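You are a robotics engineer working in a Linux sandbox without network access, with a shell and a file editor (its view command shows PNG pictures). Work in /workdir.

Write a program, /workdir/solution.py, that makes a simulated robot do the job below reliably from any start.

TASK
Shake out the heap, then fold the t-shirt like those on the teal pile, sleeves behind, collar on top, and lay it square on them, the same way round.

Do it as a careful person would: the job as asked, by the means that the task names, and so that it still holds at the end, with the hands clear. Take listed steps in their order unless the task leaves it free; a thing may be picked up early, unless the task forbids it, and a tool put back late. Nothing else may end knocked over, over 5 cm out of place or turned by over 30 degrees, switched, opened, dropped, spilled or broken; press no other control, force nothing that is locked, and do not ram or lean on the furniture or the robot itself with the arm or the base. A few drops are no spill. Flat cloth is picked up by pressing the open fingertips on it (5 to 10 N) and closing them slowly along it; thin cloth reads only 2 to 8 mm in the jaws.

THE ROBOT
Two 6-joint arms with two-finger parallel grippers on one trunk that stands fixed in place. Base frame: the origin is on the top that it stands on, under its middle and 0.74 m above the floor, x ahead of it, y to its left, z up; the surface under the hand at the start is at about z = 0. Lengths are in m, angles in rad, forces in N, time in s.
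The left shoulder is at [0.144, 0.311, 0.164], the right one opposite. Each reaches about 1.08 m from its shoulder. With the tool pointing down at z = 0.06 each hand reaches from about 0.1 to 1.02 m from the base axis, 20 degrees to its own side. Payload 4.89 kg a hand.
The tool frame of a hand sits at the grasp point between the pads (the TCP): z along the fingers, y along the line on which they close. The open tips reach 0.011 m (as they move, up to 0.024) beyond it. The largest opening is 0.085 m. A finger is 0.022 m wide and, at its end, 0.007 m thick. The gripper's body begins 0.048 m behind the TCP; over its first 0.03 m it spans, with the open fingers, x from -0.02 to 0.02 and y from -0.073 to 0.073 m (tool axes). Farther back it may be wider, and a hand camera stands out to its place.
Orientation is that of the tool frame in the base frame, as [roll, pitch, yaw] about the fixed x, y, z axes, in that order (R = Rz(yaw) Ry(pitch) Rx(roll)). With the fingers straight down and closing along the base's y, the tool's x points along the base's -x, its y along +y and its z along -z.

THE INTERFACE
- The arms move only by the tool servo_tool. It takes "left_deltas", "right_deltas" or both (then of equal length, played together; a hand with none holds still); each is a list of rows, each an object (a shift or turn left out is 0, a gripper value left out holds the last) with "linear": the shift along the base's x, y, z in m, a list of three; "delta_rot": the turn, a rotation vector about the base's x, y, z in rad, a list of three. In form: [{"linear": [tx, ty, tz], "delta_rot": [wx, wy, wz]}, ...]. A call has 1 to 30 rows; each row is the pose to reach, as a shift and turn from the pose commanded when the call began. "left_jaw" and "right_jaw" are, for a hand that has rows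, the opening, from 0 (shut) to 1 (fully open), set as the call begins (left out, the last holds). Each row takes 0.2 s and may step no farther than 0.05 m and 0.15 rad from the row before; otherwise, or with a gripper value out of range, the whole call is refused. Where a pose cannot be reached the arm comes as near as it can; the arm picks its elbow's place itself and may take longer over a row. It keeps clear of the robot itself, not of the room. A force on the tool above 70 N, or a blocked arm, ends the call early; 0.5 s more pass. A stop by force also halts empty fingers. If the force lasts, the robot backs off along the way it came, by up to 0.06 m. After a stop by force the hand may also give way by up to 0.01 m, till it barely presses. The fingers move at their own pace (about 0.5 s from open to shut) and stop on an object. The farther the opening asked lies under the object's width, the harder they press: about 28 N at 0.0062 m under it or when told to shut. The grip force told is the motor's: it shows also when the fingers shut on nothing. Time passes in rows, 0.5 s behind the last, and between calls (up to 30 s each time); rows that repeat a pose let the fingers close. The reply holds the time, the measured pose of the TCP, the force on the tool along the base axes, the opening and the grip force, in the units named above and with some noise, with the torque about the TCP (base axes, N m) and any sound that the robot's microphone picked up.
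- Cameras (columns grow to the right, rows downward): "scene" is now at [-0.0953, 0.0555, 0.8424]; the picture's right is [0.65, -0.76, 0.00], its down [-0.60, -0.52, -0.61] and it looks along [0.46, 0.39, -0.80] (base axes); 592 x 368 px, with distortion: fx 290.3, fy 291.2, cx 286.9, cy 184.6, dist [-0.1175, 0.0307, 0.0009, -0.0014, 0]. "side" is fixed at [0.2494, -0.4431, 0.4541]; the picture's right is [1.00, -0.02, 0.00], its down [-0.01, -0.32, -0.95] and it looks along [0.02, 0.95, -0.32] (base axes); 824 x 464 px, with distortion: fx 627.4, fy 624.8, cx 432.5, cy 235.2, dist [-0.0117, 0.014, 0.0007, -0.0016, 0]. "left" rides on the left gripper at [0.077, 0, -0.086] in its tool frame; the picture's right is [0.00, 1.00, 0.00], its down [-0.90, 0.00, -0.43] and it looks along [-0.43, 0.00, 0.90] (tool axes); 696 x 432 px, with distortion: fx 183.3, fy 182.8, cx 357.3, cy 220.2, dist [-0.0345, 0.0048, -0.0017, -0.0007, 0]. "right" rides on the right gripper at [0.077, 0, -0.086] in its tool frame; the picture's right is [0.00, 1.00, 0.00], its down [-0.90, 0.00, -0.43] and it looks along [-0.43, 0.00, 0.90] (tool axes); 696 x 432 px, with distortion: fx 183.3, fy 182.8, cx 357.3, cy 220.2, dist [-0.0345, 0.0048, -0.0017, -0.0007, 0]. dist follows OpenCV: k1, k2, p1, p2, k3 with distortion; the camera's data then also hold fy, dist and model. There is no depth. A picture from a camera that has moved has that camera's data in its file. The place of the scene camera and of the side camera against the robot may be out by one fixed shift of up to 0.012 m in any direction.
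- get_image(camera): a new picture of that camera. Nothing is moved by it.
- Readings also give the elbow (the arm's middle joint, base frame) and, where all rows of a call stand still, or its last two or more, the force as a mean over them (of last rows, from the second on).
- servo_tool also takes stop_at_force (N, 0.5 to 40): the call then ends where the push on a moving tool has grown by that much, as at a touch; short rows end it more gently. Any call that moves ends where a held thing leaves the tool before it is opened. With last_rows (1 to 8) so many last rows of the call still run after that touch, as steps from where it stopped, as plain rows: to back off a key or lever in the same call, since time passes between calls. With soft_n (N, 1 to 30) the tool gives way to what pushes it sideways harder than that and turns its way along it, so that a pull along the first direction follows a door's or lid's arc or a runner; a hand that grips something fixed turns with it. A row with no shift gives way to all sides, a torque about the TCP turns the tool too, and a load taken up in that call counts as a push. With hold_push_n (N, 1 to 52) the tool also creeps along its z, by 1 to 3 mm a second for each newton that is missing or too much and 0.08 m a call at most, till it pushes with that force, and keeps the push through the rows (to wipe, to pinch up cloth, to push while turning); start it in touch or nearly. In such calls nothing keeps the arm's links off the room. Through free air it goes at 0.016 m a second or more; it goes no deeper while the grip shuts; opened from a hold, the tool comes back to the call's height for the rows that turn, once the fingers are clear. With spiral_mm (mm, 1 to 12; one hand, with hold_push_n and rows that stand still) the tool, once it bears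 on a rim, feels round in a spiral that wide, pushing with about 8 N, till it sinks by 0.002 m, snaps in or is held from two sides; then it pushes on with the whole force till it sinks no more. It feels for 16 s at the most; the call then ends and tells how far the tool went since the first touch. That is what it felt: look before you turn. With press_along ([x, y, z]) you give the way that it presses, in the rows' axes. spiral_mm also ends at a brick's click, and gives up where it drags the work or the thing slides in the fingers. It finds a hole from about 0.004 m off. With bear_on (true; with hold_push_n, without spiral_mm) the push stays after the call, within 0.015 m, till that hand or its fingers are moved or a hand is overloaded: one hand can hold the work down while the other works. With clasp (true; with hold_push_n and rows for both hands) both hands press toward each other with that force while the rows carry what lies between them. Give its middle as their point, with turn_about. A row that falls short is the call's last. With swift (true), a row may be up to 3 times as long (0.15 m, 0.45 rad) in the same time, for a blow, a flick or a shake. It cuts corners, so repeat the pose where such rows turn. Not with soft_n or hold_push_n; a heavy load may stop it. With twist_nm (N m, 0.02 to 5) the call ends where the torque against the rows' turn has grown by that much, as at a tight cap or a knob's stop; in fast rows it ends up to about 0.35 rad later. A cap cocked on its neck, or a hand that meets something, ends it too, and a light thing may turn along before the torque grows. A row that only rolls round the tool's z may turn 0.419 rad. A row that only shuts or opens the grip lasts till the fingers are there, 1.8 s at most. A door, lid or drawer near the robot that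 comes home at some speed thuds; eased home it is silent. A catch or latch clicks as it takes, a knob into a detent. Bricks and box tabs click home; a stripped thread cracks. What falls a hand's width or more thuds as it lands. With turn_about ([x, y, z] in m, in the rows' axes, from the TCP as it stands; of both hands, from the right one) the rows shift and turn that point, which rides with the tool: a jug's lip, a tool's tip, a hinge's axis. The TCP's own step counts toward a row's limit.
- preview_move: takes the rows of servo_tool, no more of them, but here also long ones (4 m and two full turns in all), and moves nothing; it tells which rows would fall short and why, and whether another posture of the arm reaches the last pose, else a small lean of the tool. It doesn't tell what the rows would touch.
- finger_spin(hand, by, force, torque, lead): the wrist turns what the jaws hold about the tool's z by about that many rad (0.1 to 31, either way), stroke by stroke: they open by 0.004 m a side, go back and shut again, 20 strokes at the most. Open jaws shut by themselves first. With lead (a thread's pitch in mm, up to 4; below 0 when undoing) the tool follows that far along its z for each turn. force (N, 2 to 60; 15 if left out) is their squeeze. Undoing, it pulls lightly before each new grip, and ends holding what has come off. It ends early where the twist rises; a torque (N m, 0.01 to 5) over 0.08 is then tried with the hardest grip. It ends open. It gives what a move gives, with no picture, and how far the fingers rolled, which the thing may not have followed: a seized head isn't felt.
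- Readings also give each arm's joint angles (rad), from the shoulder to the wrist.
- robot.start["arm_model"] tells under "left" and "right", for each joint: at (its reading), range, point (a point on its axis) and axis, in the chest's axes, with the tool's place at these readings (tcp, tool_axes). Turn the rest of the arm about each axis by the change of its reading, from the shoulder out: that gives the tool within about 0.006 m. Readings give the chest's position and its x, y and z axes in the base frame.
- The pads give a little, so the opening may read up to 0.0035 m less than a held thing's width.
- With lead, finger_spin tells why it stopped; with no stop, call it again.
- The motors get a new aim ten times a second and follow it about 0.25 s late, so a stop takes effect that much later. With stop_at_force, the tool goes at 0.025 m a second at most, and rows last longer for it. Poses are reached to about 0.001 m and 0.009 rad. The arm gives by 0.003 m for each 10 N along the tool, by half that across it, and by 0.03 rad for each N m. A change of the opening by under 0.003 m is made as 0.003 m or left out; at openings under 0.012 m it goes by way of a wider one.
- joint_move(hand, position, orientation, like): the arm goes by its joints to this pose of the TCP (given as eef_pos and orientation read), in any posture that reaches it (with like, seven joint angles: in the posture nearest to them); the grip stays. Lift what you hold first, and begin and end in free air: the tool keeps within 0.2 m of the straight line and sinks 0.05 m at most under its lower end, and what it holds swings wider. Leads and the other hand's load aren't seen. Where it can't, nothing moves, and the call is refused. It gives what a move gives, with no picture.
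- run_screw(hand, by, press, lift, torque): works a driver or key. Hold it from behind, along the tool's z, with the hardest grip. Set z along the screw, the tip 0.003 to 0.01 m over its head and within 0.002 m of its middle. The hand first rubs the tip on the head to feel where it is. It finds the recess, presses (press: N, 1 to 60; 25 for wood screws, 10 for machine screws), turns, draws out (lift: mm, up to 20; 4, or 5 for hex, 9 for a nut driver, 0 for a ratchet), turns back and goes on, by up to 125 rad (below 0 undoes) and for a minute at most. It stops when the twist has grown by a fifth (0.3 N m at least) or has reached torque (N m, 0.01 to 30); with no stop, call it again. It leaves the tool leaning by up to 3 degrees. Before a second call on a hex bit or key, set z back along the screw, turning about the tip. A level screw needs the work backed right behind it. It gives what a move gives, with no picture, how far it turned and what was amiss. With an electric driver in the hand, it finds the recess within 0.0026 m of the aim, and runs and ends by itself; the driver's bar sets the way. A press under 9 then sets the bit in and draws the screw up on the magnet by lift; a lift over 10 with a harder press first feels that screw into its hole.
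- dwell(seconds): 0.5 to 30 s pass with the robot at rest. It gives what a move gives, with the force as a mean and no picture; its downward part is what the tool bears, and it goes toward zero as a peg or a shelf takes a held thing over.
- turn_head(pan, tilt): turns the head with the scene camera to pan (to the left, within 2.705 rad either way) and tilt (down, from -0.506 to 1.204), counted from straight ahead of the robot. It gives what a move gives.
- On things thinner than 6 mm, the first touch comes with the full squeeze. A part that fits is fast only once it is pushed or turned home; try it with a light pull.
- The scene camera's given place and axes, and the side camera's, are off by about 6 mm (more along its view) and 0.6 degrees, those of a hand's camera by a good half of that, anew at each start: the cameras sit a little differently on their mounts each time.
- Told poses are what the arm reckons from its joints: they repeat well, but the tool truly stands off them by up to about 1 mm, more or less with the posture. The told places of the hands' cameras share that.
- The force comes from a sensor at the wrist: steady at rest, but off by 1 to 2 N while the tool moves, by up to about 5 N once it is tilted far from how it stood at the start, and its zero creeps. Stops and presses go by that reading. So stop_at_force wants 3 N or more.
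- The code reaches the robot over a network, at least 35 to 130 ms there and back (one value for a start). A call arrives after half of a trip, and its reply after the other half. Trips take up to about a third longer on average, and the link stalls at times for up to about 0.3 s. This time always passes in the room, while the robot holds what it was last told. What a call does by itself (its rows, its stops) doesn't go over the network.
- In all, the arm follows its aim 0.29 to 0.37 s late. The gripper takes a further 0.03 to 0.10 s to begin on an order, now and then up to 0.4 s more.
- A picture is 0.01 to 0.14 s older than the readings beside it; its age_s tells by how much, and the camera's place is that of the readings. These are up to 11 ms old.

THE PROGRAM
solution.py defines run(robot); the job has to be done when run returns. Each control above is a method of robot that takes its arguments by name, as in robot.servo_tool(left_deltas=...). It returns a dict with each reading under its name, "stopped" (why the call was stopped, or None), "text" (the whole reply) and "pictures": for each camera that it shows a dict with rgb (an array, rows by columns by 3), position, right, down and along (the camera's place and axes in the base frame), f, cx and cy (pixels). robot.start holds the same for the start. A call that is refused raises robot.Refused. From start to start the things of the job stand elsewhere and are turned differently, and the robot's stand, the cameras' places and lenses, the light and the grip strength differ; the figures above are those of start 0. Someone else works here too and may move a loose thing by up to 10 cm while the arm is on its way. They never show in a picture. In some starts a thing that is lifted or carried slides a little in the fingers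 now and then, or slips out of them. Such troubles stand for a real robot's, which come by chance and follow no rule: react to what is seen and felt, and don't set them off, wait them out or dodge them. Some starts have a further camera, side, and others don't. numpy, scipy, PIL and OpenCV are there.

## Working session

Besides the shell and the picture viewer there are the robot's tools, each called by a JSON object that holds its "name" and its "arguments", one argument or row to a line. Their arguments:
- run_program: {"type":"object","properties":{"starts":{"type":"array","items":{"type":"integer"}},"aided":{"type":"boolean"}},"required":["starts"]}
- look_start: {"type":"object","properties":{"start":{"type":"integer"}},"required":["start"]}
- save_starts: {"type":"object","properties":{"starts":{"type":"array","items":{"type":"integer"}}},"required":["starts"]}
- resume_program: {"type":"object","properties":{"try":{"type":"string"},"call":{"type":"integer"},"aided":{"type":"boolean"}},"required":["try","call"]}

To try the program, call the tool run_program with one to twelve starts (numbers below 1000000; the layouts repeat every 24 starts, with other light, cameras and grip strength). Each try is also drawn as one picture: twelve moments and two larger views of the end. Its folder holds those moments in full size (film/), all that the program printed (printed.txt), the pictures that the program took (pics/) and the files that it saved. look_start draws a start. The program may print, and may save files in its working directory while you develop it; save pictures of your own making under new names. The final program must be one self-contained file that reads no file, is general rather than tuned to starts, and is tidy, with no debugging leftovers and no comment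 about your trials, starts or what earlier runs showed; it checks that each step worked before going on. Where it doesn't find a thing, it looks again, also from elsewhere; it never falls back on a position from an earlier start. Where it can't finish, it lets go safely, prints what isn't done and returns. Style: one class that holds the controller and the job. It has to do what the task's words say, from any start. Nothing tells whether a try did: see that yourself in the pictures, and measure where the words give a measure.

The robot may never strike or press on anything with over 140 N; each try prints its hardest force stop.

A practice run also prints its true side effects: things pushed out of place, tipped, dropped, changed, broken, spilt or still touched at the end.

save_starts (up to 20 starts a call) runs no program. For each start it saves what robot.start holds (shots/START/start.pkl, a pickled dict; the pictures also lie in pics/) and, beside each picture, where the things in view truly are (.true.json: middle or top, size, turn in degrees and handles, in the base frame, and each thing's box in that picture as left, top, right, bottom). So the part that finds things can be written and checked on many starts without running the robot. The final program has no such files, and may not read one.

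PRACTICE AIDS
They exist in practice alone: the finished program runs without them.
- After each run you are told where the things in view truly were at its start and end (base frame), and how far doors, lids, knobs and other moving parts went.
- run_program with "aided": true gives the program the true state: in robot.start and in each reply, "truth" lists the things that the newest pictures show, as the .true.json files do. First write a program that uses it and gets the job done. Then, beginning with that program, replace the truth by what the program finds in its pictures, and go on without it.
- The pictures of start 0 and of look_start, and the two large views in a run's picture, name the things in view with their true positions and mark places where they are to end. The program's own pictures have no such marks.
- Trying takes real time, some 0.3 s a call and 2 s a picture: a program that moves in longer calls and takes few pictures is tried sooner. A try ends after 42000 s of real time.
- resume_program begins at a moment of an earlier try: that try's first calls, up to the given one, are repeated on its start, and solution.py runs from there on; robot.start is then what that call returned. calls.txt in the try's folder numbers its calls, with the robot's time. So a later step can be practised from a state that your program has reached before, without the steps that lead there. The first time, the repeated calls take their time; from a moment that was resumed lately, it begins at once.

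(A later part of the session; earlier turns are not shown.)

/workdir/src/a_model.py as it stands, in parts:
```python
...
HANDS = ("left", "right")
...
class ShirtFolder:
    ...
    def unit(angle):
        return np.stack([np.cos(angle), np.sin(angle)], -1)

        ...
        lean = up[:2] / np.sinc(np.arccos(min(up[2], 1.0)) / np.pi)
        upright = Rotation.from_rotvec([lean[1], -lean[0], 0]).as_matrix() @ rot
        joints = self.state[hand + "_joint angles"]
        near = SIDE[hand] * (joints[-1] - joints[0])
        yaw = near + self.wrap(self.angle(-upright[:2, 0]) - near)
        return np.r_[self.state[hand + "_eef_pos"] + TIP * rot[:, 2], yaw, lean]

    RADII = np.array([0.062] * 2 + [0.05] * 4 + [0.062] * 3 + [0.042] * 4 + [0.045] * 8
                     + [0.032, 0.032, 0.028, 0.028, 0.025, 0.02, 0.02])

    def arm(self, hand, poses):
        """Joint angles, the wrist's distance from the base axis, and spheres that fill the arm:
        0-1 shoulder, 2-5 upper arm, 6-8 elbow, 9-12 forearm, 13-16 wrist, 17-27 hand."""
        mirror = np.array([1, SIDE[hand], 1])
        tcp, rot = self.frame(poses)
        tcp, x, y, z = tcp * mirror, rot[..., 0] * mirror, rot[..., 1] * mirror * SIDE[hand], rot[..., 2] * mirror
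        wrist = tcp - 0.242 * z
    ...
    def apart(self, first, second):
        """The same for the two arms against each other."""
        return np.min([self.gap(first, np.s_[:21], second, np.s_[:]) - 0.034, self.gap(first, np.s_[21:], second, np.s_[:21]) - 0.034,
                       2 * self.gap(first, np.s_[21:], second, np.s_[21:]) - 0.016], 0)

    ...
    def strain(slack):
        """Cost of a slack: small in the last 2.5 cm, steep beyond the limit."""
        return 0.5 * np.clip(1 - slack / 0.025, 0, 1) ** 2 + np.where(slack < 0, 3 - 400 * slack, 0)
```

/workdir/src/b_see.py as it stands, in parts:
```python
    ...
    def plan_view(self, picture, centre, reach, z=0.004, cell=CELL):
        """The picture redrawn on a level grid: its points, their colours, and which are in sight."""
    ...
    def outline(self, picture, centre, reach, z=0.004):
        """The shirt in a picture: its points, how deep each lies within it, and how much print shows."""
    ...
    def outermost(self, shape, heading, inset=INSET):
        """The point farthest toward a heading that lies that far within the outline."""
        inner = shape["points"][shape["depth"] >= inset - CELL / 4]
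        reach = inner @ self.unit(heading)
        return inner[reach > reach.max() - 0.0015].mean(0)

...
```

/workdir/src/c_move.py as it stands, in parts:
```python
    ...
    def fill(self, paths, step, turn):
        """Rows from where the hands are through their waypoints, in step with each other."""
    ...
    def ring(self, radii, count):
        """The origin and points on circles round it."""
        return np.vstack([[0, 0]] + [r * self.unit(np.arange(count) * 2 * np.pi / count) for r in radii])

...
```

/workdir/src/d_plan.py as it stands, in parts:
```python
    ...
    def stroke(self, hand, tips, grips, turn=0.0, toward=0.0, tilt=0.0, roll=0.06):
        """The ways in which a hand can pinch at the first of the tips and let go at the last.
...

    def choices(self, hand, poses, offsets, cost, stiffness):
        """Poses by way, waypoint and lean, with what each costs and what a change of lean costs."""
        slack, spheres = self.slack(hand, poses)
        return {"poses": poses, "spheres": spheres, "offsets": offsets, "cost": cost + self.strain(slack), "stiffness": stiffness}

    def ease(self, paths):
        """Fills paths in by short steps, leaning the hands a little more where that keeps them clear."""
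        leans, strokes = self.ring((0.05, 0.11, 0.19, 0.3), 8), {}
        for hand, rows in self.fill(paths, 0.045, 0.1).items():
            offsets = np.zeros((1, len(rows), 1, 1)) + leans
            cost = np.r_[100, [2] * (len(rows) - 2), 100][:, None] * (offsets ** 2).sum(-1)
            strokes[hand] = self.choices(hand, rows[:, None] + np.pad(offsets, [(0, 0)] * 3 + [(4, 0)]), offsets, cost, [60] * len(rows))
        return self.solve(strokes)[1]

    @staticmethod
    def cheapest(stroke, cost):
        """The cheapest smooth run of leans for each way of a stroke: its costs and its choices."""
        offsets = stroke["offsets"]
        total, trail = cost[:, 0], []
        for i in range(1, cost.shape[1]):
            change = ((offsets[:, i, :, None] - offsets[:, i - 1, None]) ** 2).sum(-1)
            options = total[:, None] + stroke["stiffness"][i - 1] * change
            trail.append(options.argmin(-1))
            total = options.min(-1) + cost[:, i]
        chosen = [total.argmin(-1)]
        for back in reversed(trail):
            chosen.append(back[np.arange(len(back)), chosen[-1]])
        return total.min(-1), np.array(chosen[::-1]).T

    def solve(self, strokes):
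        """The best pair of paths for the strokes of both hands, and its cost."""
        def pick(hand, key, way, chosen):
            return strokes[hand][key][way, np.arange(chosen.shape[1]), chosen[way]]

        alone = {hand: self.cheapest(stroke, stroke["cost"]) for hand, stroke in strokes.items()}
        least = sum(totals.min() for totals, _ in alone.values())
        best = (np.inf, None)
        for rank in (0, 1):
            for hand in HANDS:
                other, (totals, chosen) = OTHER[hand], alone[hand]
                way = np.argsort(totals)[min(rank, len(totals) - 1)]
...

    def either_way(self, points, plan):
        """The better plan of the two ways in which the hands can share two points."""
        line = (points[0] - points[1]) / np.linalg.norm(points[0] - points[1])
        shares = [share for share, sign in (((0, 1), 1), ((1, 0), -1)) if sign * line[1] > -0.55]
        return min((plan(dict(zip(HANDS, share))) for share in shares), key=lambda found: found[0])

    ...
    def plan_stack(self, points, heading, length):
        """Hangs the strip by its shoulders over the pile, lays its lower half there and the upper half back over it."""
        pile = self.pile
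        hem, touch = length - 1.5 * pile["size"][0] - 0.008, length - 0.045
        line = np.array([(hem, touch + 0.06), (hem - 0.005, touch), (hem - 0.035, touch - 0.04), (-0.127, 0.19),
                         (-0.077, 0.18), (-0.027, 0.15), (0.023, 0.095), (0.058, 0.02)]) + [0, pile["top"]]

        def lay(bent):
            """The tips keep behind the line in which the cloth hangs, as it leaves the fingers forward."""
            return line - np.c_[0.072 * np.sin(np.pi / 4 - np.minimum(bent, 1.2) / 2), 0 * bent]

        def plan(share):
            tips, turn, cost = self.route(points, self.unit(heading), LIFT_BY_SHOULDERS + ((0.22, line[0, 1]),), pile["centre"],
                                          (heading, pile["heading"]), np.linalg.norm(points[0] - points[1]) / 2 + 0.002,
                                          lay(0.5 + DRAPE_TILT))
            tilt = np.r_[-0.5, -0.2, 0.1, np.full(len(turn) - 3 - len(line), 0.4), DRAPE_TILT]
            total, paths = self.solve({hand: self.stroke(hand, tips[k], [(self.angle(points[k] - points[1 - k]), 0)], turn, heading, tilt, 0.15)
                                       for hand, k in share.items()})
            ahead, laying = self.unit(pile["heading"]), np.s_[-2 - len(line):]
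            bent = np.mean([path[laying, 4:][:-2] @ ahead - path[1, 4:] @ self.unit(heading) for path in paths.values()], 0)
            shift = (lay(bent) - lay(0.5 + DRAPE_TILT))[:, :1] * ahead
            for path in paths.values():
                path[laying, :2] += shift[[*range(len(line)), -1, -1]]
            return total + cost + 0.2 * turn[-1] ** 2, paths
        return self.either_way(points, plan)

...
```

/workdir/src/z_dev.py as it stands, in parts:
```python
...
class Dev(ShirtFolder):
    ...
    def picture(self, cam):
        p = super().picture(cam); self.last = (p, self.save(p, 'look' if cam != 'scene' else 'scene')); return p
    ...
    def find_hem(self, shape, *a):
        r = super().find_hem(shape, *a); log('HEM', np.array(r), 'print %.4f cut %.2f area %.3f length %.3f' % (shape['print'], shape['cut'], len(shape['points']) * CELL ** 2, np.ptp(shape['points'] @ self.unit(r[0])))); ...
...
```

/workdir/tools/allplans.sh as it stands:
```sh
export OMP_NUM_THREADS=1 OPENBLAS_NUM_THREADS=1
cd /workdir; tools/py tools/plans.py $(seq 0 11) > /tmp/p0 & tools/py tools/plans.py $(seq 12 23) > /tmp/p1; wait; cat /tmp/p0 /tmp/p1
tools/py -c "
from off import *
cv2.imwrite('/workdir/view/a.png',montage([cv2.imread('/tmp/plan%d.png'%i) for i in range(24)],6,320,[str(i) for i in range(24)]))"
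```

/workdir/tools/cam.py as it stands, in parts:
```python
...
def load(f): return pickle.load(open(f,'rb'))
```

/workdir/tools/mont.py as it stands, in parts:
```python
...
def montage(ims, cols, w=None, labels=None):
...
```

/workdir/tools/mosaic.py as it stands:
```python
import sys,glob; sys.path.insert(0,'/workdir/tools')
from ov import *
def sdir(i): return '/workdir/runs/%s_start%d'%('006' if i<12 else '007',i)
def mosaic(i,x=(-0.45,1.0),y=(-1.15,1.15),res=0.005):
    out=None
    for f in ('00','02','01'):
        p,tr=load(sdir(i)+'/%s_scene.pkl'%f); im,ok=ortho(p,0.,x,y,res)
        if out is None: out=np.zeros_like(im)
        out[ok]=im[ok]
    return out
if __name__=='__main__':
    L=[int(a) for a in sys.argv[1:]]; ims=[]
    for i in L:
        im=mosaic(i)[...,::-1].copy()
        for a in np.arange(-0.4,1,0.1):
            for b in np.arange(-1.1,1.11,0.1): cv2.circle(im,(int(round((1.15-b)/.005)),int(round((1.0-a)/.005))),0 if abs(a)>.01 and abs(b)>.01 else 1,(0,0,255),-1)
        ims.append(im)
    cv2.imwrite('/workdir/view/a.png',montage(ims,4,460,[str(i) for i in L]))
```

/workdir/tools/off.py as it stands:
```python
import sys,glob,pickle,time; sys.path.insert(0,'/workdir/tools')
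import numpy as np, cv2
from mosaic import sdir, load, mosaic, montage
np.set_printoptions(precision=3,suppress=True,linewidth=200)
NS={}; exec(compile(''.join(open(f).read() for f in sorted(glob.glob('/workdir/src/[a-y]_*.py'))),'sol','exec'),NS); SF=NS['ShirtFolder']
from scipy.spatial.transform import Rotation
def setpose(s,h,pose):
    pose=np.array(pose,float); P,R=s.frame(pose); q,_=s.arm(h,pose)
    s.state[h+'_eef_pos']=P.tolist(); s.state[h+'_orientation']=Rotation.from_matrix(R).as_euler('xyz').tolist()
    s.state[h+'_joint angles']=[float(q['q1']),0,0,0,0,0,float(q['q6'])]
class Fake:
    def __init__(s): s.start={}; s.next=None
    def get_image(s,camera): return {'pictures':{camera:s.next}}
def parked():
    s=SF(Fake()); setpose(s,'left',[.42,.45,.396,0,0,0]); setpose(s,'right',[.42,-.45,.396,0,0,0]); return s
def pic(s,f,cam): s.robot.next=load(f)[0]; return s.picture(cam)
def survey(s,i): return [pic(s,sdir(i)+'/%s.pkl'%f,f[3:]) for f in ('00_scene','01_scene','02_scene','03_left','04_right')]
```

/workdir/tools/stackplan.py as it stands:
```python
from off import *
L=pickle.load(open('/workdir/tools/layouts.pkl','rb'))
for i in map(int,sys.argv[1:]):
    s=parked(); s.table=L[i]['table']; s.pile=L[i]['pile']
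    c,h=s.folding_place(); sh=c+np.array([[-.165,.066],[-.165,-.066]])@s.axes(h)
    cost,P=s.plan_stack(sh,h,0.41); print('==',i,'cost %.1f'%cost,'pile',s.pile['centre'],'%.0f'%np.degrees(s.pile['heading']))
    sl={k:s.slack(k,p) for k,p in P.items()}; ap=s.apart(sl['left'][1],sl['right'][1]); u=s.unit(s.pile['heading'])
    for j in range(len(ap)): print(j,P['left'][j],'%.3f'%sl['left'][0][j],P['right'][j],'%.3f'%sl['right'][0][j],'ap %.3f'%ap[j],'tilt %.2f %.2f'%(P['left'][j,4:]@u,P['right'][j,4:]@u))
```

```bash
cd /workdir && python3 - <<'EOF'
p='src/d_plan.py'; s=open(p).read()
a=s.index('    def choices('); b=s.index('    def either_way(')
s=s[:a]+'''    def choices(self, hand, poses, offsets, cost, stiffness):
        """Poses by way, waypoint and lean, with what each costs and what each change of lean costs."""
        slack, spheres = self.slack(hand, poses)
        change = ((offsets[:, 1:, :, None] - offsets[:, :-1, None]) ** 2).sum(-1) * np.reshape(stiffness, (-1, 1, 1))
        return {"poses": poses, "spheres": spheres.astype("f4"), "cost": cost + self.strain(slack), "change": change}

    def ease(self, paths):
        """Fills paths in by short steps, leaning the hands a little more where that keeps them clear."""
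        leans, strokes = self.ring((0.05, 0.11, 0.19, 0.3), 8), {}
        for hand, rows in self.fill(paths, 0.045, 0.1).items():
            offsets = np.zeros((1, len(rows), 1, 1)) + leans
            cost = np.r_[100, [2] * (len(rows) - 2), 100][:, None] * (offsets ** 2).sum(-1)
            strokes[hand] = self.choices(hand, rows[:, None] + np.pad(offsets, [(0, 0)] * 3 + [(4, 0)]), offsets, cost, 60)
        return self.solve(strokes)[1]

    @staticmethod
    def shortlist(stroke, count=14):
        """Each way's least cost, and the stroke cut down to the leans of its cheapest smooth runs."""
        cost, change = stroke["cost"], stroke["change"]
        before, after = np.zeros((2,) + cost.shape)
        for i in range(1, cost.shape[1]):
            before[:, i] = ((before + cost)[:, i - 1, None] + change[:, i - 1]).min(-1)
            after[:, -1 - i] = ((after + cost)[:, -i, :, None] + change[:, -i]).min(-2)
        through = before + cost + after
        keep = np.argsort(through, -1)[..., :count]
        way, point = np.indices(keep.shape, sparse=True)[:2]
        short = {key: stroke[key][way, point, keep] for key in ("poses", "spheres", "cost")}
        short["change"] = change[way[..., None], point[:, :-1, None], keep[:, 1:, :, None], keep[:, :-1, None]]
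        return through[:, 0].min(-1), short

    def solve(self, strokes):
        """The best pair of paths for the strokes of both hands, and its cost."""
        (alone_left, left), (alone_right, right) = (self.shortlist(strokes[hand], 20) for hand in HANDS)
        bounds, best = alone_left[:, None] + alone_right, (np.inf, None)
        for i, j in zip(*np.unravel_index(np.argsort(bounds, None)[:5], bounds.shape)):
            if bounds[i, j] > best[0] - 0.2 or (best[1] and bounds[i, j] > 40):
                break
            cost = (left["cost"][i, :, :, None] + right["cost"][j, :, None]
                    + self.strain(self.apart(left["spheres"][i, :, :, None], right["spheres"][j, :, None])))
            for k in range(1, len(cost)):
                moved = (cost[k - 1] + left["change"][i, k - 1, :, :, None]).min(1)
                cost[k] += (moved[:, None] + right["change"][j, k - 1]).min(2)
            if cost[-1].min() < best[0]:
                run = [np.unravel_index(cost[-1].argmin(), cost[-1].shape)]
                for k in range(len(cost) - 2, -1, -1):
                    total = cost[k] + left["change"][i, k, run[0][0], :, None] + right["change"][j, k, run[0][1]]
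                    run.insert(0, np.unravel_index(total.argmin(), total.shape))
                points, run = np.arange(len(cost)), np.array(run)
                best = (cost[-1].min(), {"left": left["poses"][i, points, run[:, 0]], "right": right["poses"][j, points, run[:, 1]]})
        return best

'''+s[b:]
s=s.replace("(-0.127, 0.19),","(-0.11, 0.195),").replace("(-0.077, 0.18)","(-0.07, 0.18)")
s=s.replace("def shortlist(stroke, count=14)","def shortlist(stroke, count)")
open(p,'w').write(s)
p='src/a_model.py'; s=open(p).read()
s=s.replace("+ [0.032, 0.032, 0.028, 0.028, 0.025, 0.02, 0.02])","+ [0.032, 0.032, 0.028, 0.028, 0.025, 0.02, 0.02], \"f4\")")
open(p,'w').write(s)
EOF
tools/py tools/stackplan.py 7 16 0 | cut -c1-200;  time bash tools/allplans.sh
```

```text
== 7 cost 12.0 pile [ 0.001 -0.2  ] 14
0 [ 0.164  0.081  0.09  -2.88  -0.401  0.048] 0.047 [ 0.198 -0.046  0.09   3.403 -0.323 -0.242] 0.039 ap 0.022 tilt -0.38 -0.37
1 [ 0.164  0.081  0.005 -2.88  -0.401  0.048] 0.023 [ 0.198 -0.046  0.005  3.403 -0.323 -0.242] 0.021 ap 0.022 tilt -0.38 -0.37
2 [ 0.202  0.091  0.12  -2.88  -0.091  0.235] 0.048 [ 0.236 -0.036  0.12   3.403 -0.154 -0.197] 0.074 ap 0.034 tilt -0.03 -0.20
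3 [ 0.289  0.115  0.28  -2.88   0.199  0.312] 0.079 [ 0.323 -0.013  0.28   3.403  0.135 -0.119] 0.042 ap 0.033 tilt 0.27 0.10
4 [ 0.357  0.133  0.4   -2.88   0.489  0.39 ] 0.029 [ 0.391  0.005  0.4    3.403  0.225 -0.041] 0.032 ap 0.030 tilt 0.57 0.21
5 [ 0.376  0.138  0.467 -2.88   0.489  0.39 ] 0.026 [ 0.41   0.01   0.467  3.403  0.225 -0.041] 0.030 ap 0.030 tilt 0.57 0.21
6 [ 0.288  0.073  0.467 -2.884  0.49   0.388] 0.064 [ 0.322 -0.056  0.467  3.399  0.225 -0.043] 0.027 ap 0.031 tilt 0.57 0.21
7 [ 0.201  0.007  0.467 -2.888  0.491  0.387] 0.072 [ 0.234 -0.123  0.467  3.395  0.005 -0.045] 0.043 ap 0.035 tilt 0.57 -0.01
8 [ 0.113 -0.058  0.467 -2.892  0.551  0.244] 0.073 [ 0.146 -0.189  0.467  3.391 -0.255 -0.047] 0.059 ap 0.032 tilt 0.59 -0.26
9 [ 0.009 -0.128  0.467 -2.897  0.746  0.291] 0.051 [ 0.042 -0.26   0.467  3.387 -0.332  0.   ] 0.031 ap 0.038 tilt 0.79 -0.32
10 [ 0.004 -0.129  0.407 -2.897  0.746  0.291] 0.051 [ 0.037 -0.261  0.407  3.387 -0.332  0.   ] 0.033 ap 0.038 tilt 0.79 -0.32
11 [-0.025 -0.136  0.367 -2.897  0.746  0.291] 0.050 [ 0.008 -0.268  0.367  3.387 -0.332  0.   ] 0.045 ap 0.038 tilt 0.79 -0.32
12 [-0.15  -0.168  0.237 -2.897  0.746  0.291] 0.003 [-0.117 -0.3    0.237  3.387 -0.062  0.   ] 0.068 ap 0.033 tilt 0.79 -0.06
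13 [-0.108 -0.157  0.222 -2.897  0.843  0.315] 0.031 [-0.075 -0.289  0.222  3.387  0.035  0.024] 0.026 ap 0.033 tilt 0.89 0.04
14 [-0.068 -0.147  0.192 -2.897  0.881  0.481] 0.016 [-0.035 -0.279  0.192  3.387 -0.138  0.049] 0.024 ap 0.048 tilt 0.97 -0.12
15 [-0.006 -0.131  0.137 -2.897  0.885  0.796] 0.012 [ 0.027 -0.263  0.137  3.387  0.477  0.566] 0.008 ap -0.005 tilt 1.05 0.60
16 [ 0.028 -0.123  0.062 -2.897  0.934  0.588] 0.004 [ 0.061 -0.255  0.062  3.387  0.71   0.394] 0.023 ap 0.000 tilt 1.05 0.78
17 [ 0.058 -0.104  0.08  -2.897  0.934  0.588] 0.009 [ 0.086 -0.241  0.09   3.387  0.71   0.394] 0.028 ap 0.007 tilt 1.05 0.78
18 [ 0.058 -0.104  0.165 -2.897  0.934  0.588] 0.024 [ 0.086 -0.241  0.175  3.387  0.71   0.394] 0.023 ap 0.007 tilt 1.05 0.78
== 16 cost 10.5 pile [0.364 0.174] 166
0 [ 0.496 -0.159  0.091 -0.262  0.522  0.015] 0.078 [ 0.462 -0.286  0.093 -0.262  0.565 -0.307] 0.109 ap 0.022 tilt -0.50 -0.62
1 [ 0.496 -0.159  0.006 -0.262  0.522  0.015] 0.054 [ 0.462 -0.286  0.008 -0.262  0.565 -0.307] 0.049 ap 0.022 tilt -0.50 -0.62
2 [ 0.458 -0.149  0.12  -0.262  0.373  0.235] 0.090 [ 0.424 -0.276  0.12  -0.262  0.354 -0.197] 0.114 ap 0.033 tilt -0.31 -0.39
3 [ 0.371 -0.125  0.28  -0.262  0.084  0.312] 0.101 [ 0.337 -0.253  0.28  -0.262  0.285 -0.119] 0.065 ap 0.030 tilt -0.01 -0.30
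4 [ 0.303 -0.107  0.4   -0.262 -0.206  0.39 ] 0.072 [ 0.269 -0.235  0.4   -0.262  0.255 -0.041] 0.013 ap 0.031 tilt 0.29 -0.26
5 [ 0.284 -0.102  0.467 -0.262 -0.206  0.39 ] 0.067 [ 0.25  -0.23   0.467 -0.262  0.255 -0.041] 0.023 ap 0.031 tilt 0.29 -0.26
6 [ 0.302  0.015  0.467 -0.254 -0.149  0.246] 0.037 [ 0.269 -0.114  0.467 -0.254 -0.005 -0.045] 0.019 ap 0.018 tilt 0.20 -0.01
7 [ 0.321  0.133  0.467 -0.246  0.069  0.243] 0.039 [ 0.288  0.002  0.467 -0.246 -0.225 -0.048] 0.059 ap 0.031 tilt -0.01 0.21
8 [ 0.352  0.247  0.467 -0.239  0.132  0.288] 0.069 [ 0.319  0.115  0.467 -0.239 -0.418 -0.004] 0.094 ap 0.045 tilt -0.06 0.41
9 [ 0.356  0.246  0.407 -0.239  0.132  0.288] 0.053 [ 0.324  0.114  0.407 -0.239 -0.418 -0.004] 0.094 ap 0.045 tilt -0.06 0.41
10 [ 0.385  0.239  0.367 -0.239  0.132  0.288] 0.072 [ 0.353  0.107  0.367 -0.239 -0.477 -0.145] 0.092 ap 0.063 tilt -0.06 0.43
11 [ 0.511  0.209  0.237 -0.239 -0.128  0.288] 0.101 [ 0.479  0.077  0.237 -0.239 -0.477 -0.145] 0.109 ap 0.050 tilt 0.19 0.43
12 [ 0.469  0.219  0.222 -0.239 -0.225  0.311] 0.081 [ 0.436  0.087  0.222 -0.239 -0.574 -0.122] 0.096 ap 0.049 tilt 0.29 0.53
13 [ 0.426  0.229  0.192 -0.239 -0.445  0.038] 0.015 [ 0.394  0.097  0.192 -0.239 -0.516 -0.254] 0.108 ap 0.020 tilt 0.44 0.44
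14 [ 0.38   0.241  0.137 -0.239 -0.407 -0.111] 0.014 [ 0.347  0.108  0.137 -0.239 -0.478 -0.402] 0.118 ap 0.016 tilt 0.37 0.37
15 [ 0.351  0.247  0.062 -0.239 -0.264 -0.29 ] 0.044 [ 0.319  0.115  0.062 -0.239 -0.335 -0.581] 0.056 ap 0.008 tilt 0.19 0.19
16 [ 0.341  0.236  0.099 -0.239 -0.264 -0.29 ] 0.050 [ 0.307  0.094  0.093 -0.239 -0.335 -0.581] 0.080 ap 0.020 tilt 0.19 0.19
17 [ 0.32   0.237  0.169 -0.239 -0.936 -0.298] 0.003 [ 0.307  0.094  0.178 -0.239 -0.335 -0.581] 0.097 ap 0.027 tilt 0.84 0.19
== 0 cost 7.6 pile [ 0.038 -0.202] -3
0 [ 0.258  0.046  0.091 -0.262 -0.444  0.274] 0.035 [ 0.224 -0.081  0.09   2.88  -0.401 -0.048] 0.048 ap 0.022 tilt -0.46 -0.40
1 [ 0.258  0.046  0.006 -0.262 -0.444  0.274] 0.021 [ 0.224 -0.081  0.005  2.88  -0.401 -0.048] 0.012 ap 0.022 tilt -0.46 -0.40
2 [ 0.296  0.036  0.12  -0.262 -0.154  0.197] 0.087 [ 0.262 -0.091  0.12   2.88  -0.232 -0.093] 0.065 ap 0.023 tilt -0.17 -0.23
3 [ 0.383  0.013  0.28  -0.262  0.135  0.119] 0.113 [ 0.349 -0.115  0.28   2.88   0.058 -0.171] 0.097 ap 0.023 tilt 0.13 0.07
4 [ 0.451 -0.005  0.4   -0.262  0.425  0.041] 0.054 [ 0.417 -0.133  0.4    2.88   0.348 -0.248] 0.053 ap 0.022 tilt 0.42 0.36
5 [ 0.47  -0.01   0.467 -0.262  0.425  0.241] 0.036 [ 0.436 -0.138  0.467  2.88   0.348 -0.248] 0.049 ap 0.040 tilt 0.41 0.36
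6 [ 0.341 -0.052  0.467 -0.193  0.563  0.212] 0.069 [ 0.316 -0.183  0.467  2.949  0.222 -0.083] 0.056 ap 0.028 tilt 0.55 0.23
7 [ 0.212 -0.094  0.467 -0.124  0.712  0.396] 0.057 [ 0.196 -0.228  0.467  3.017  0.081  0.099] 0.082 ap 0.035 tilt 0.69 0.08
8 [ 0.077 -0.136  0.467 -0.055  0.904  0.413] 0.036 [ 0.07  -0.272  0.467  3.086  0.11   0.298] 0.020 ap 0.019 tilt 0.88 0.09
9 [ 0.072 -0.136  0.407 -0.055  0.904  0.413] 0.036 [ 0.065 -0.272  0.407  3.086  0.11   0.298] 0.019 ap 0.019 tilt 0.88 0.09
10 [ 0.042 -0.134  0.367 -0.055  0.904  0.413] 0.034 [ 0.035 -0.27   0.367  3.086  0.11   0.298] 0.017 ap 0.019 tilt 0.88 0.09
11 [-0.085 -0.127  0.237 -0.055  1.027  0.116] 0.028 [-0.093 -0.263  0.237  3.086  0.294  0.114] 0.017 ap 0.018 tilt 1.02 0.29
12 [-0.048 -0.129  0.222 -0.055  1.004  0.408] 0.023 [-0.055 -0.265  0.222  3.086  0.21   0.292] 0.015 ap 0.018 tilt 0.98 0.19
13 [-0.005 -0.132  0.192 -0.055  1.104  0.402] 0.020 [-0.012 -0.268  0.192  3.086  0.119  0.478] 0.018 ap 0.007 tilt 1.08 0.09
14 [ 0.05  -0.135  0.137 -0.055  1.254  0.394] 0.021 [ 0.043 -0.271  0.137  3.086  0.268  0.469] -0.000 ap 0.006 tilt 1.23 0.24
15 [ 0.086 -0.137  0.062 -0.055  1.007  0.514] 0.025 [ 0.079 -0.273  0.062  3.086  0.99   0.215] 0.005 ap 0.012 tilt 0.98 0.98
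16 [ 0.119 -0.12   0.079 -0.055  1.007  0.514] 0.029 [ 0.112 -0.265  0.083  3.086  0.99   0.215] 0.024 ap 0.021 tilt 0.98 0.98
17 [ 0.119 -0.12   0.164 -0.055  1.007  0.514] 0.029 [ 0.098 -0.262  0.18   3.086  0.509  0.276] 0.012 ap 0.028 tilt 0.98 0.49
0 [ 0.4  -0.06] -15 tot 9.9 [0.8, 0.8, 0.6, 7.6] rough 0.1 rank 1 |  [ 0.38 -0.02] -30 [2.2, 0.9] rough 0.2 rank 2 4s
1 [0.42 0.02] 15 tot 6.2 [1.1, 0.3, 1.0, 3.7] rough 0.1 rank 4 |  [0.38 0.02] 30 [1.7, 1.1] rough 0.1 rank 3 5s
2 [0.4  0.02] 7 tot 5.6 [0.4, 0.0, 0.0, 4.8] rough 0.4 rank 7 |  [0.48 0.  ] 7 [0.5, 0.1] rough 0.1 rank 0 4s
3 [ 0.3  -0.18] 142 tot 16.0 [2.8, 2.9, 0.6, 8.0] rough 1.7 rank 3 |  [ 0.28 -0.12] 157 [2.5, 2.7] rough 1.5 rank 5 4s
4 [0.42 0.06] 15 tot 12.7 [0.2, 0.2, 0.3, 11.8] rough 0.2 rank 7 |  [0.42 0.  ] 22 [3.5, 0.2] rough 0.1 rank 1 5s
5 [ 0.48 -0.3 ] -98 tot 10.6 [1.3, 0.5, 1.1, 5.8] rough 1.9 rank 3 |  [ 0.5 -0.3] -113 [1.4, 1.3] rough 0.1 rank 0 6s
6 [0.38 0.  ] -0 tot 7.4 [0.1, 0.3, 0.2, 6.5] rough 0.3 rank 6 |  [0.48 0.  ] -0 [3.2, 0.1] rough 0.0 rank 0 4s
7 [0.34 0.06] 15 tot 16.1 [1.6, 1.4, 1.0, 12.0] rough 0.1 rank 2 |  [0.32 0.06] 30 [1.6, 1.6] rough 0.4 rank 3 4s
8 [0.36 0.1 ] 22 tot 6.8 [0.3, 1.3, 0.4, 4.5] rough 0.3 rank 2 |  [0.36 0.06] 37 [2.1, 0.2] rough 0.2 rank 1 4s
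9 [ 0.26 -0.18] 150 tot 14.9 [3.1, 3.7, 0.6, 5.4] rough 2.1 rank 1 |  [ 0.32 -0.24] -158 [1.2, 2.7] rough 2.1 rank 5 5s
10 [0.46 0.  ] -0 tot 5.2 [0.4, 0.5, 0.5, 3.7] rough 0.1 rank 1 |  [0.5 0. ] -0 [0.9, 0.4] rough 0.0 rank 0 4s
11 [0.44 0.04] -0 tot 3.4 [0.1, 0.2, 0.3, 2.5] rough 0.3 rank 7 |  [0.5 0. ] -0 [1.2, 0.1] rough -0.0 rank 0 4s
12 [0.44 0.02] 22 tot 9.1 [0.6, 0.2, 0.6, 7.6] rough 0.1 rank 6 |  [0.4  0.02] 30 [0.6, 0.6] rough -0.0 rank 2 4s
13 [ 0.32 -0.14] 150 tot 11.7 [2.3, 3.1, 0.4, 5.1] rough 0.8 rank 0 |  [ 0.38 -0.3 ] -180 [1.0, 2.2] rough 1.5 rank 3 4s
14 [0.36 0.1 ] 22 tot 20.1 [0.3, 1.3, 0.4, 17.9] rough 0.2 rank 4 |  [0.36 0.06] 37 [1.5, 0.2] rough 0.2 rank 1 4s
15 [ 0.52 -0.28] -98 tot 6.9 [1.0, 0.8, 0.6, 3.4] rough 1.1 rank 2 |  [ 0.52 -0.24] -120 [0.7, 0.8] rough 0.3 rank 4 6s
16 [ 0.32 -0.18] 165 tot 18.1 [2.2, 3.1, 0.8, 10.5] rough 1.5 rank 2 |  [ 0.34 -0.26] -165 [2.6, 2.2] rough 1.3 rank 0 5s
17 [0.46 0.  ] -0 tot 5.7 [0.3, 0.5, 0.5, 4.4] rough 0.0 rank 0 |  [0.5 0. ] -0 [0.7, 0.4] rough -0.0 rank 0 4s
18 [0.38 0.  ] -0 tot 6.7 [0.1, 0.3, 0.2, 5.8] rough 0.3 rank 5 |  [0.48 0.  ] -0 [2.3, 0.1] rough 0.0 rank 0 4s
19 [ 0.38 -0.02] -15 tot 9.3 [0.7, 0.7, 0.3, 7.3] rough 0.3 rank 6 |  [0.46 0.  ] -8 [3.3, 0.7] rough 0.1 rank 1 4s
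20 [0.38 0.02] -60 tot 5.7 [0.1, 0.1, 0.2, 5.1] rough 0.2 rank 5 |  [0.38 0.1 ] -53 [1.9, 0.1] rough 0.1 rank 3 4s
21 [ 0.32 -0.2 ] 142 tot 19.6 [2.9, 3.2, 0.5, 11.1] rough 1.9 rank 3 |  [ 0.38 -0.16] -180 [2.0, 2.7] rough 1.8 rank 5 5s
22 [ 0.34 -0.14] 150 tot 10.5 [1.9, 2.6, 0.5, 4.9] rough 0.6 rank 0 |  [ 0.4  -0.26] -180 [2.2, 1.9] rough 1.5 rank 3 4s
23 [ 0.34 -0.26] -68 tot 13.1 [2.1, 0.8, 2.8, 3.7] rough 3.7 rank 4 |  [ 0.34 -0.24] -105 [8.4, 1.8] rough 0.7 rank 2 5s
real	0m55.429s
user	1m40.868s
sys	0m7.231s
```

```bash
cd /workdir && python3 - <<'EOF'
p='src/d_plan.py'; s=open(p).read()
a=s.index('    @staticmethod\n    def shortlist('); b=s.index('        for i, j in zip(*np.unravel_index(np.argsort(bounds')
s=s[:a]+'''    @staticmethod
    def cheapest(stroke):
        """What each way of a stroke costs at least, leaving the other arm out of account."""
        total = stroke["cost"][:, 0]
        for k in range(1, stroke["cost"].shape[1]):
            total = (total[:, None] + stroke["change"][:, k - 1]).min(-1) + stroke["cost"][:, k]
        return total.min(-1)

    def solve(self, strokes):
        """The best pair of paths for the strokes of both hands, and its cost."""
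        left, right = strokes["left"], strokes["right"]
        bounds, best = self.cheapest(left)[:, None] + self.cheapest(right), (np.inf, None)
'''+s[b:]
open(p,'w').write(s)
EOF
time bash tools/allplans.sh
```

```text
0 [ 0.4  -0.06] -15 tot 9.8 [0.8, 0.8, 0.6, 7.5] rough 0.1 rank 1 |  [ 0.38 -0.02] -30 [2.2, 0.9] rough 0.2 rank 2 9s
1 [0.42 0.02] 15 tot 6.2 [1.1, 0.3, 1.0, 3.7] rough 0.1 rank 4 |  [0.38 0.02] 30 [1.7, 1.1] rough 0.1 rank 3 9s
2 [0.4  0.02] 7 tot 5.6 [0.4, 0.0, 0.0, 4.8] rough 0.4 rank 7 |  [0.48 0.  ] 7 [0.5, 0.1] rough 0.1 rank 0 8s
3 [ 0.3  -0.18] 142 tot 16.0 [2.8, 2.9, 0.6, 8.0] rough 1.7 rank 3 |  [ 0.28 -0.12] 157 [2.5, 2.7] rough 1.5 rank 5 10s
4 [0.42 0.06] 15 tot 8.5 [0.2, 0.2, 0.3, 7.6] rough 0.2 rank 7 |  [0.42 0.  ] 22 [3.5, 0.2] rough 0.1 rank 1 9s
5 [ 0.48 -0.3 ] -98 tot 10.6 [1.3, 0.5, 1.1, 5.8] rough 1.9 rank 3 |  [ 0.5 -0.3] -113 [1.4, 1.3] rough 0.1 rank 0 14s
6 [0.38 0.  ] -0 tot 7.4 [0.1, 0.3, 0.2, 6.5] rough 0.3 rank 6 |  [0.48 0.  ] -0 [3.2, 0.1] rough 0.0 rank 0 9s
7 [0.34 0.06] 15 tot 13.6 [1.6, 1.4, 1.0, 9.4] rough 0.2 rank 2 |  [0.32 0.06] 30 [1.6, 1.6] rough 0.4 rank 3 9s
8 [0.36 0.1 ] 22 tot 6.8 [0.3, 1.3, 0.4, 4.5] rough 0.3 rank 2 |  [0.36 0.06] 37 [2.1, 0.2] rough 0.2 rank 1 9s
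9 [ 0.26 -0.18] 150 tot 14.9 [3.1, 3.7, 0.6, 5.4] rough 2.1 rank 1 |  [ 0.32 -0.24] -158 [1.2, 2.7] rough 2.1 rank 5 10s
10 [0.46 0.  ] -0 tot 5.2 [0.4, 0.5, 0.5, 3.7] rough 0.1 rank 1 |  [0.5 0. ] -0 [0.9, 0.4] rough 0.0 rank 0 9s
11 [0.44 0.04] -0 tot 3.4 [0.1, 0.2, 0.3, 2.5] rough 0.3 rank 7 |  [0.5 0. ] -0 [1.2, 0.1] rough -0.0 rank 0 8s
12 [0.44 0.02] 22 tot 4.6 [0.6, 0.2, 0.6, 3.1] rough 0.1 rank 6 |  [0.4  0.02] 30 [0.6, 0.6] rough -0.0 rank 2 7s
13 [ 0.32 -0.14] 150 tot 11.7 [2.3, 3.1, 0.4, 5.1] rough 0.8 rank 0 |  [ 0.38 -0.3 ] -180 [1.0, 2.2] rough 1.5 rank 3 8s
14 [ 0.4  -0.02] -15 tot 18.7 [0.9, 0.9, 0.2, 16.4] rough 0.3 rank 3 |  [ 0.38 -0.02] -30 [2.2, 0.9] rough 0.1 rank 3 8s
15 [ 0.52 -0.28] -98 tot 6.9 [1.0, 0.8, 0.6, 3.4] rough 1.1 rank 2 |  [ 0.52 -0.24] -120 [0.7, 0.8] rough 0.3 rank 4 13s
16 [ 0.32 -0.18] 165 tot 18.1 [2.2, 3.1, 0.8, 10.5] rough 1.5 rank 2 |  [ 0.34 -0.26] -165 [1.9, 2.2] rough 1.3 rank 0 9s
17 [0.46 0.  ] -0 tot 5.7 [0.3, 0.5, 0.5, 4.4] rough 0.0 rank 0 |  [0.5 0. ] -0 [0.7, 0.4] rough -0.0 rank 0 9s
18 [0.38 0.  ] -0 tot 6.7 [0.1, 0.3, 0.2, 5.8] rough 0.3 rank 5 |  [0.48 0.  ] -0 [2.3, 0.1] rough 0.0 rank 0 9s
19 [ 0.38 -0.02] -15 tot 9.2 [0.7, 0.7, 0.3, 7.2] rough 0.3 rank 6 |  [0.46 0.  ] -8 [3.3, 0.7] rough 0.1 rank 1 9s
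20 [0.38 0.02] -60 tot 5.7 [0.1, 0.1, 0.2, 5.1] rough 0.2 rank 5 |  [0.38 0.1 ] -53 [1.9, 0.1] rough 0.1 rank 3 7s
21 [ 0.32 -0.2 ] 142 tot 19.6 [2.9, 3.2, 0.5, 11.1] rough 1.9 rank 3 |  [ 0.38 -0.16] -180 [2.0, 2.7] rough 1.8 rank 5 10s
22 [ 0.34 -0.14] 150 tot 10.5 [1.9, 2.6, 0.5, 4.9] rough 0.6 rank 0 |  [ 0.4  -0.26] -180 [2.2, 1.9] rough 1.5 rank 3 9s
23 [ 0.34 -0.26] -68 tot 13.1 [2.1, 0.8, 2.7, 3.7] rough 3.8 rank 4 |  [ 0.36 -0.22] -90 [8.5, 1.6] rough 0.3 rank 0 12s
real	1m54.101s
user	3m7.700s
sys	0m32.404s
```

View /workdir/view/a.png

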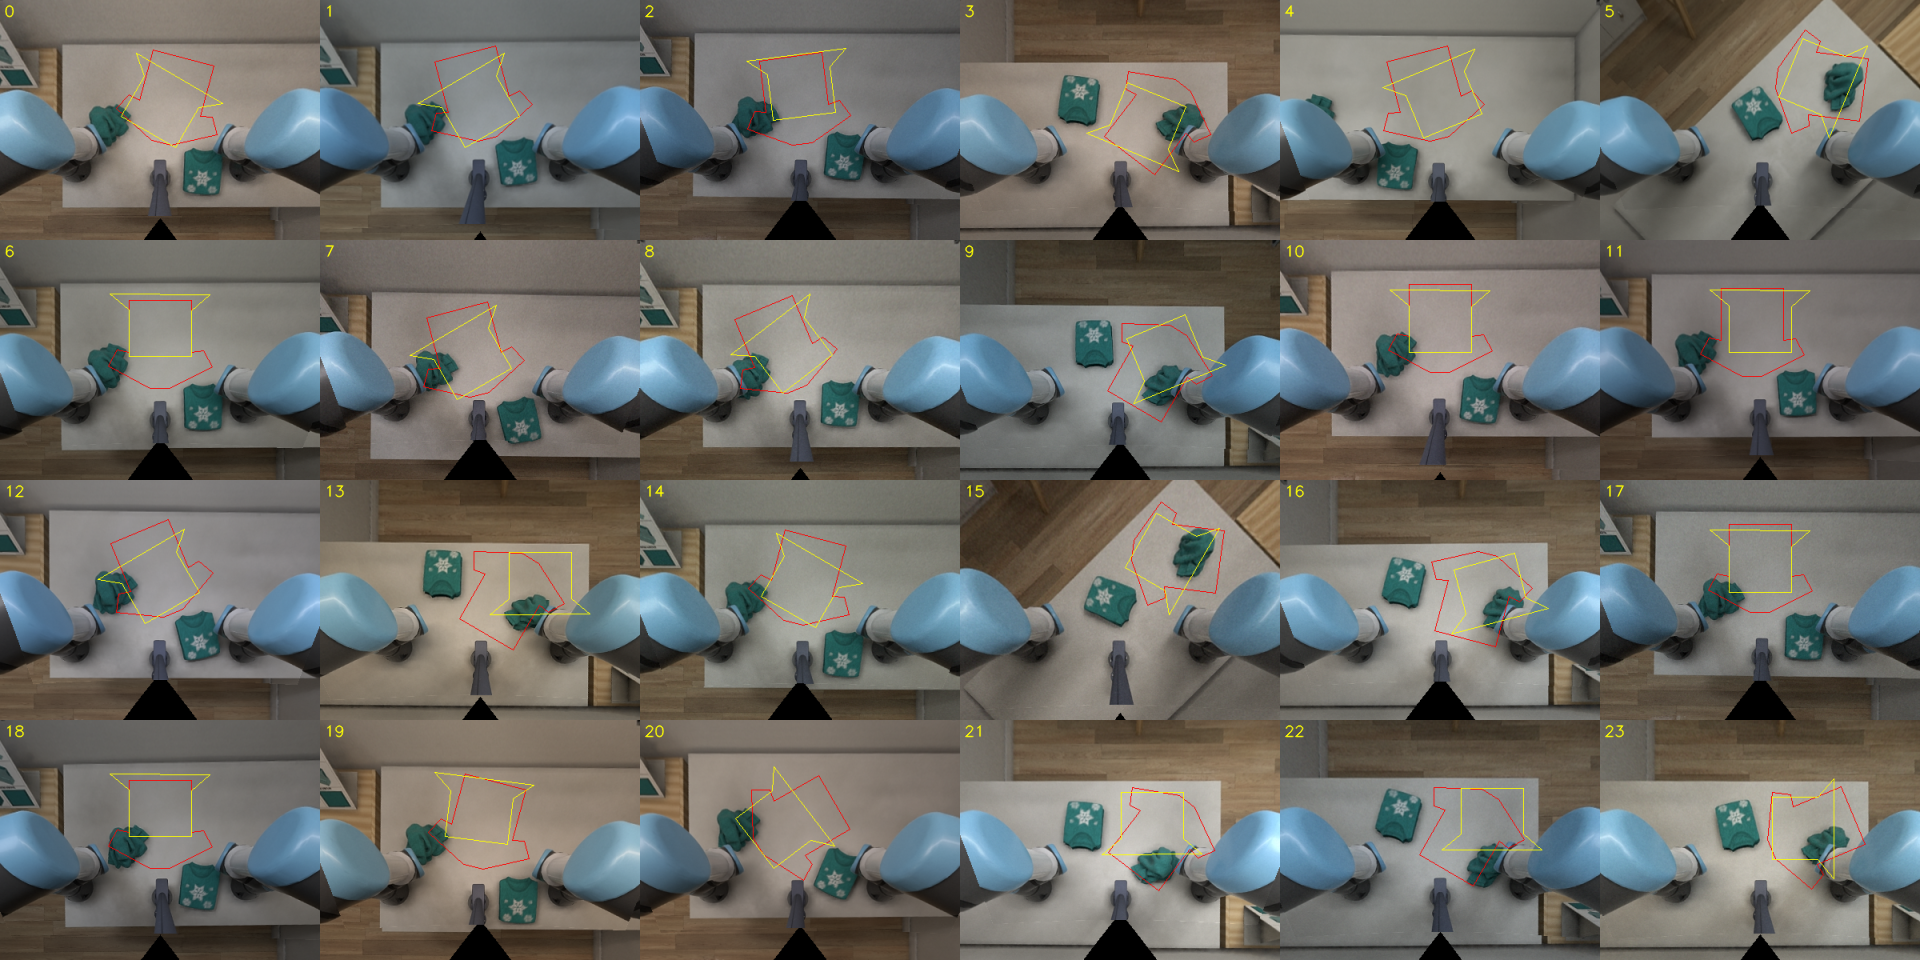

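```bash
cd /workdir && cat > tools/hemtest.py <<'EOF'
from off import *
import os
L=pickle.load(open('/workdir/tools/layouts.pkl','rb')); ims=[]; lab=[]
for f in sorted(sum([glob.glob('/workdir/runs/'+g) for g in sys.argv[1:]],[])):
    i=int(f.split('start')[1].split('/')[0])%24; s=parked(); s.table=L[i]['table']; s.pile=L[i]['pile']; p=load(f)[0]
    if 'screens' not in p: s.robot.next=p; setpose(s,'left',[.42,.8,.9,0,0,0]); setpose(s,'right',[.42,-.8,.9,0,0,0]); p=s.picture('left')
    sh=s.outline(p,p['position'][:2],0.5)
    if not sh: continue
    h,k=s.find_hem(sh,0.0); c=sh['points'].mean(0); R=0.33; W=260
    g,col,seen=s.plan_view(p,c,R,0.004,2*R/W); im=np.ascontiguousarray(np.clip(col*1.5,0,255).astype('u1')[::-1,::-1,::-1])
    px=lambda q:(int((c[1]+R-q[1])*W/2/R),int((c[0]+R-q[0])*W/2/R))
    for sg in (1,-1): cv2.drawMarker(im,px(s.outermost(sh,h+sg*np.pi/4)),(0,0,255),0,8)
    ims.append(im); lab.append('%s k%.2f p%.1f c%.2f L%.2f'%(f.split('start')[1].split('/')[0],k,sh['print']*1000,sh['cut'],np.ptp(sh['points']@s.unit(h))))
cv2.imwrite('/workdir/view/a.png',montage(ims,7,260,lab))
EOF
ls runs/021_start20/*.pkl; tools/py tools/hemtest.py '021*/*lay_out_look.pkl' '021_start2*/*shake_out_look.pkl' '018*/a_lay1.pkl' '018*/c_side0.pkl' '021*/*fold_sides_look.pkl'
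```

```text
runs/021_start20/00_survey_scene.pkl
runs/021_start20/01_survey_scene.pkl
runs/021_start20/02_survey_scene.pkl
runs/021_start20/03_survey_look.pkl
runs/021_start20/04_survey_look.pkl
runs/021_start20/05_survey_look.pkl
runs/021_start20/06_survey_look.pkl
runs/021_start20/07_shake_out_look.pkl
runs/021_start20/08_shake_out_hangsi.pkl
runs/021_start20/09_shake_out_hangsc.pkl
runs/021_start20/10_shake_out_downsi.pkl
runs/021_start20/11_lay_out_look.pkl
runs/021_start20/12_lay_out_hangsi.pkl
runs/021_start20/13_lay_out_hangsc.pkl
runs/021_start20/14_lay_out_downsi.pkl
runs/021_start20/15_lay_out_downle.pkl
runs/021_start20/16_lay_out_downri.pkl
runs/021_start20/17_fold_sides_look.pkl
runs/021_start20/18_fold_sides_downsi.pkl
runs/021_start20/19_fold_sides_downle.pkl
runs/021_start20/20_fold_sides_downri.pkl
runs/021_start20/21_fold_sides_look.pkl
runs/021_start20/22_fold_sides_downsi.pkl
runs/021_start20/23_fold_sides_downle.pkl
runs/021_start20/24_fold_sides_downri.pkl
runs/021_start20/25_fold_in_half_look.pkl
runs/021_start20/26_fold_in_half_downsi.pkl
runs/021_start20/27_fold_in_half_downle.pkl
runs/021_start20/28_fold_in_half_downri.pkl
runs/021_start20/29_stack_look.pkl
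runs/021_start20/30_stack_look.pkl
runs/021_start20/31_stack_hangsi.pkl
runs/021_start20/32_stack_hangsc.pkl
runs/021_start20/33_stack_downsi.pkl
runs/021_start20/34_stack_downle.pkl
runs/021_start20/35_stack_downri.pkl
runs/021_start20/36_check_look.pkl
```

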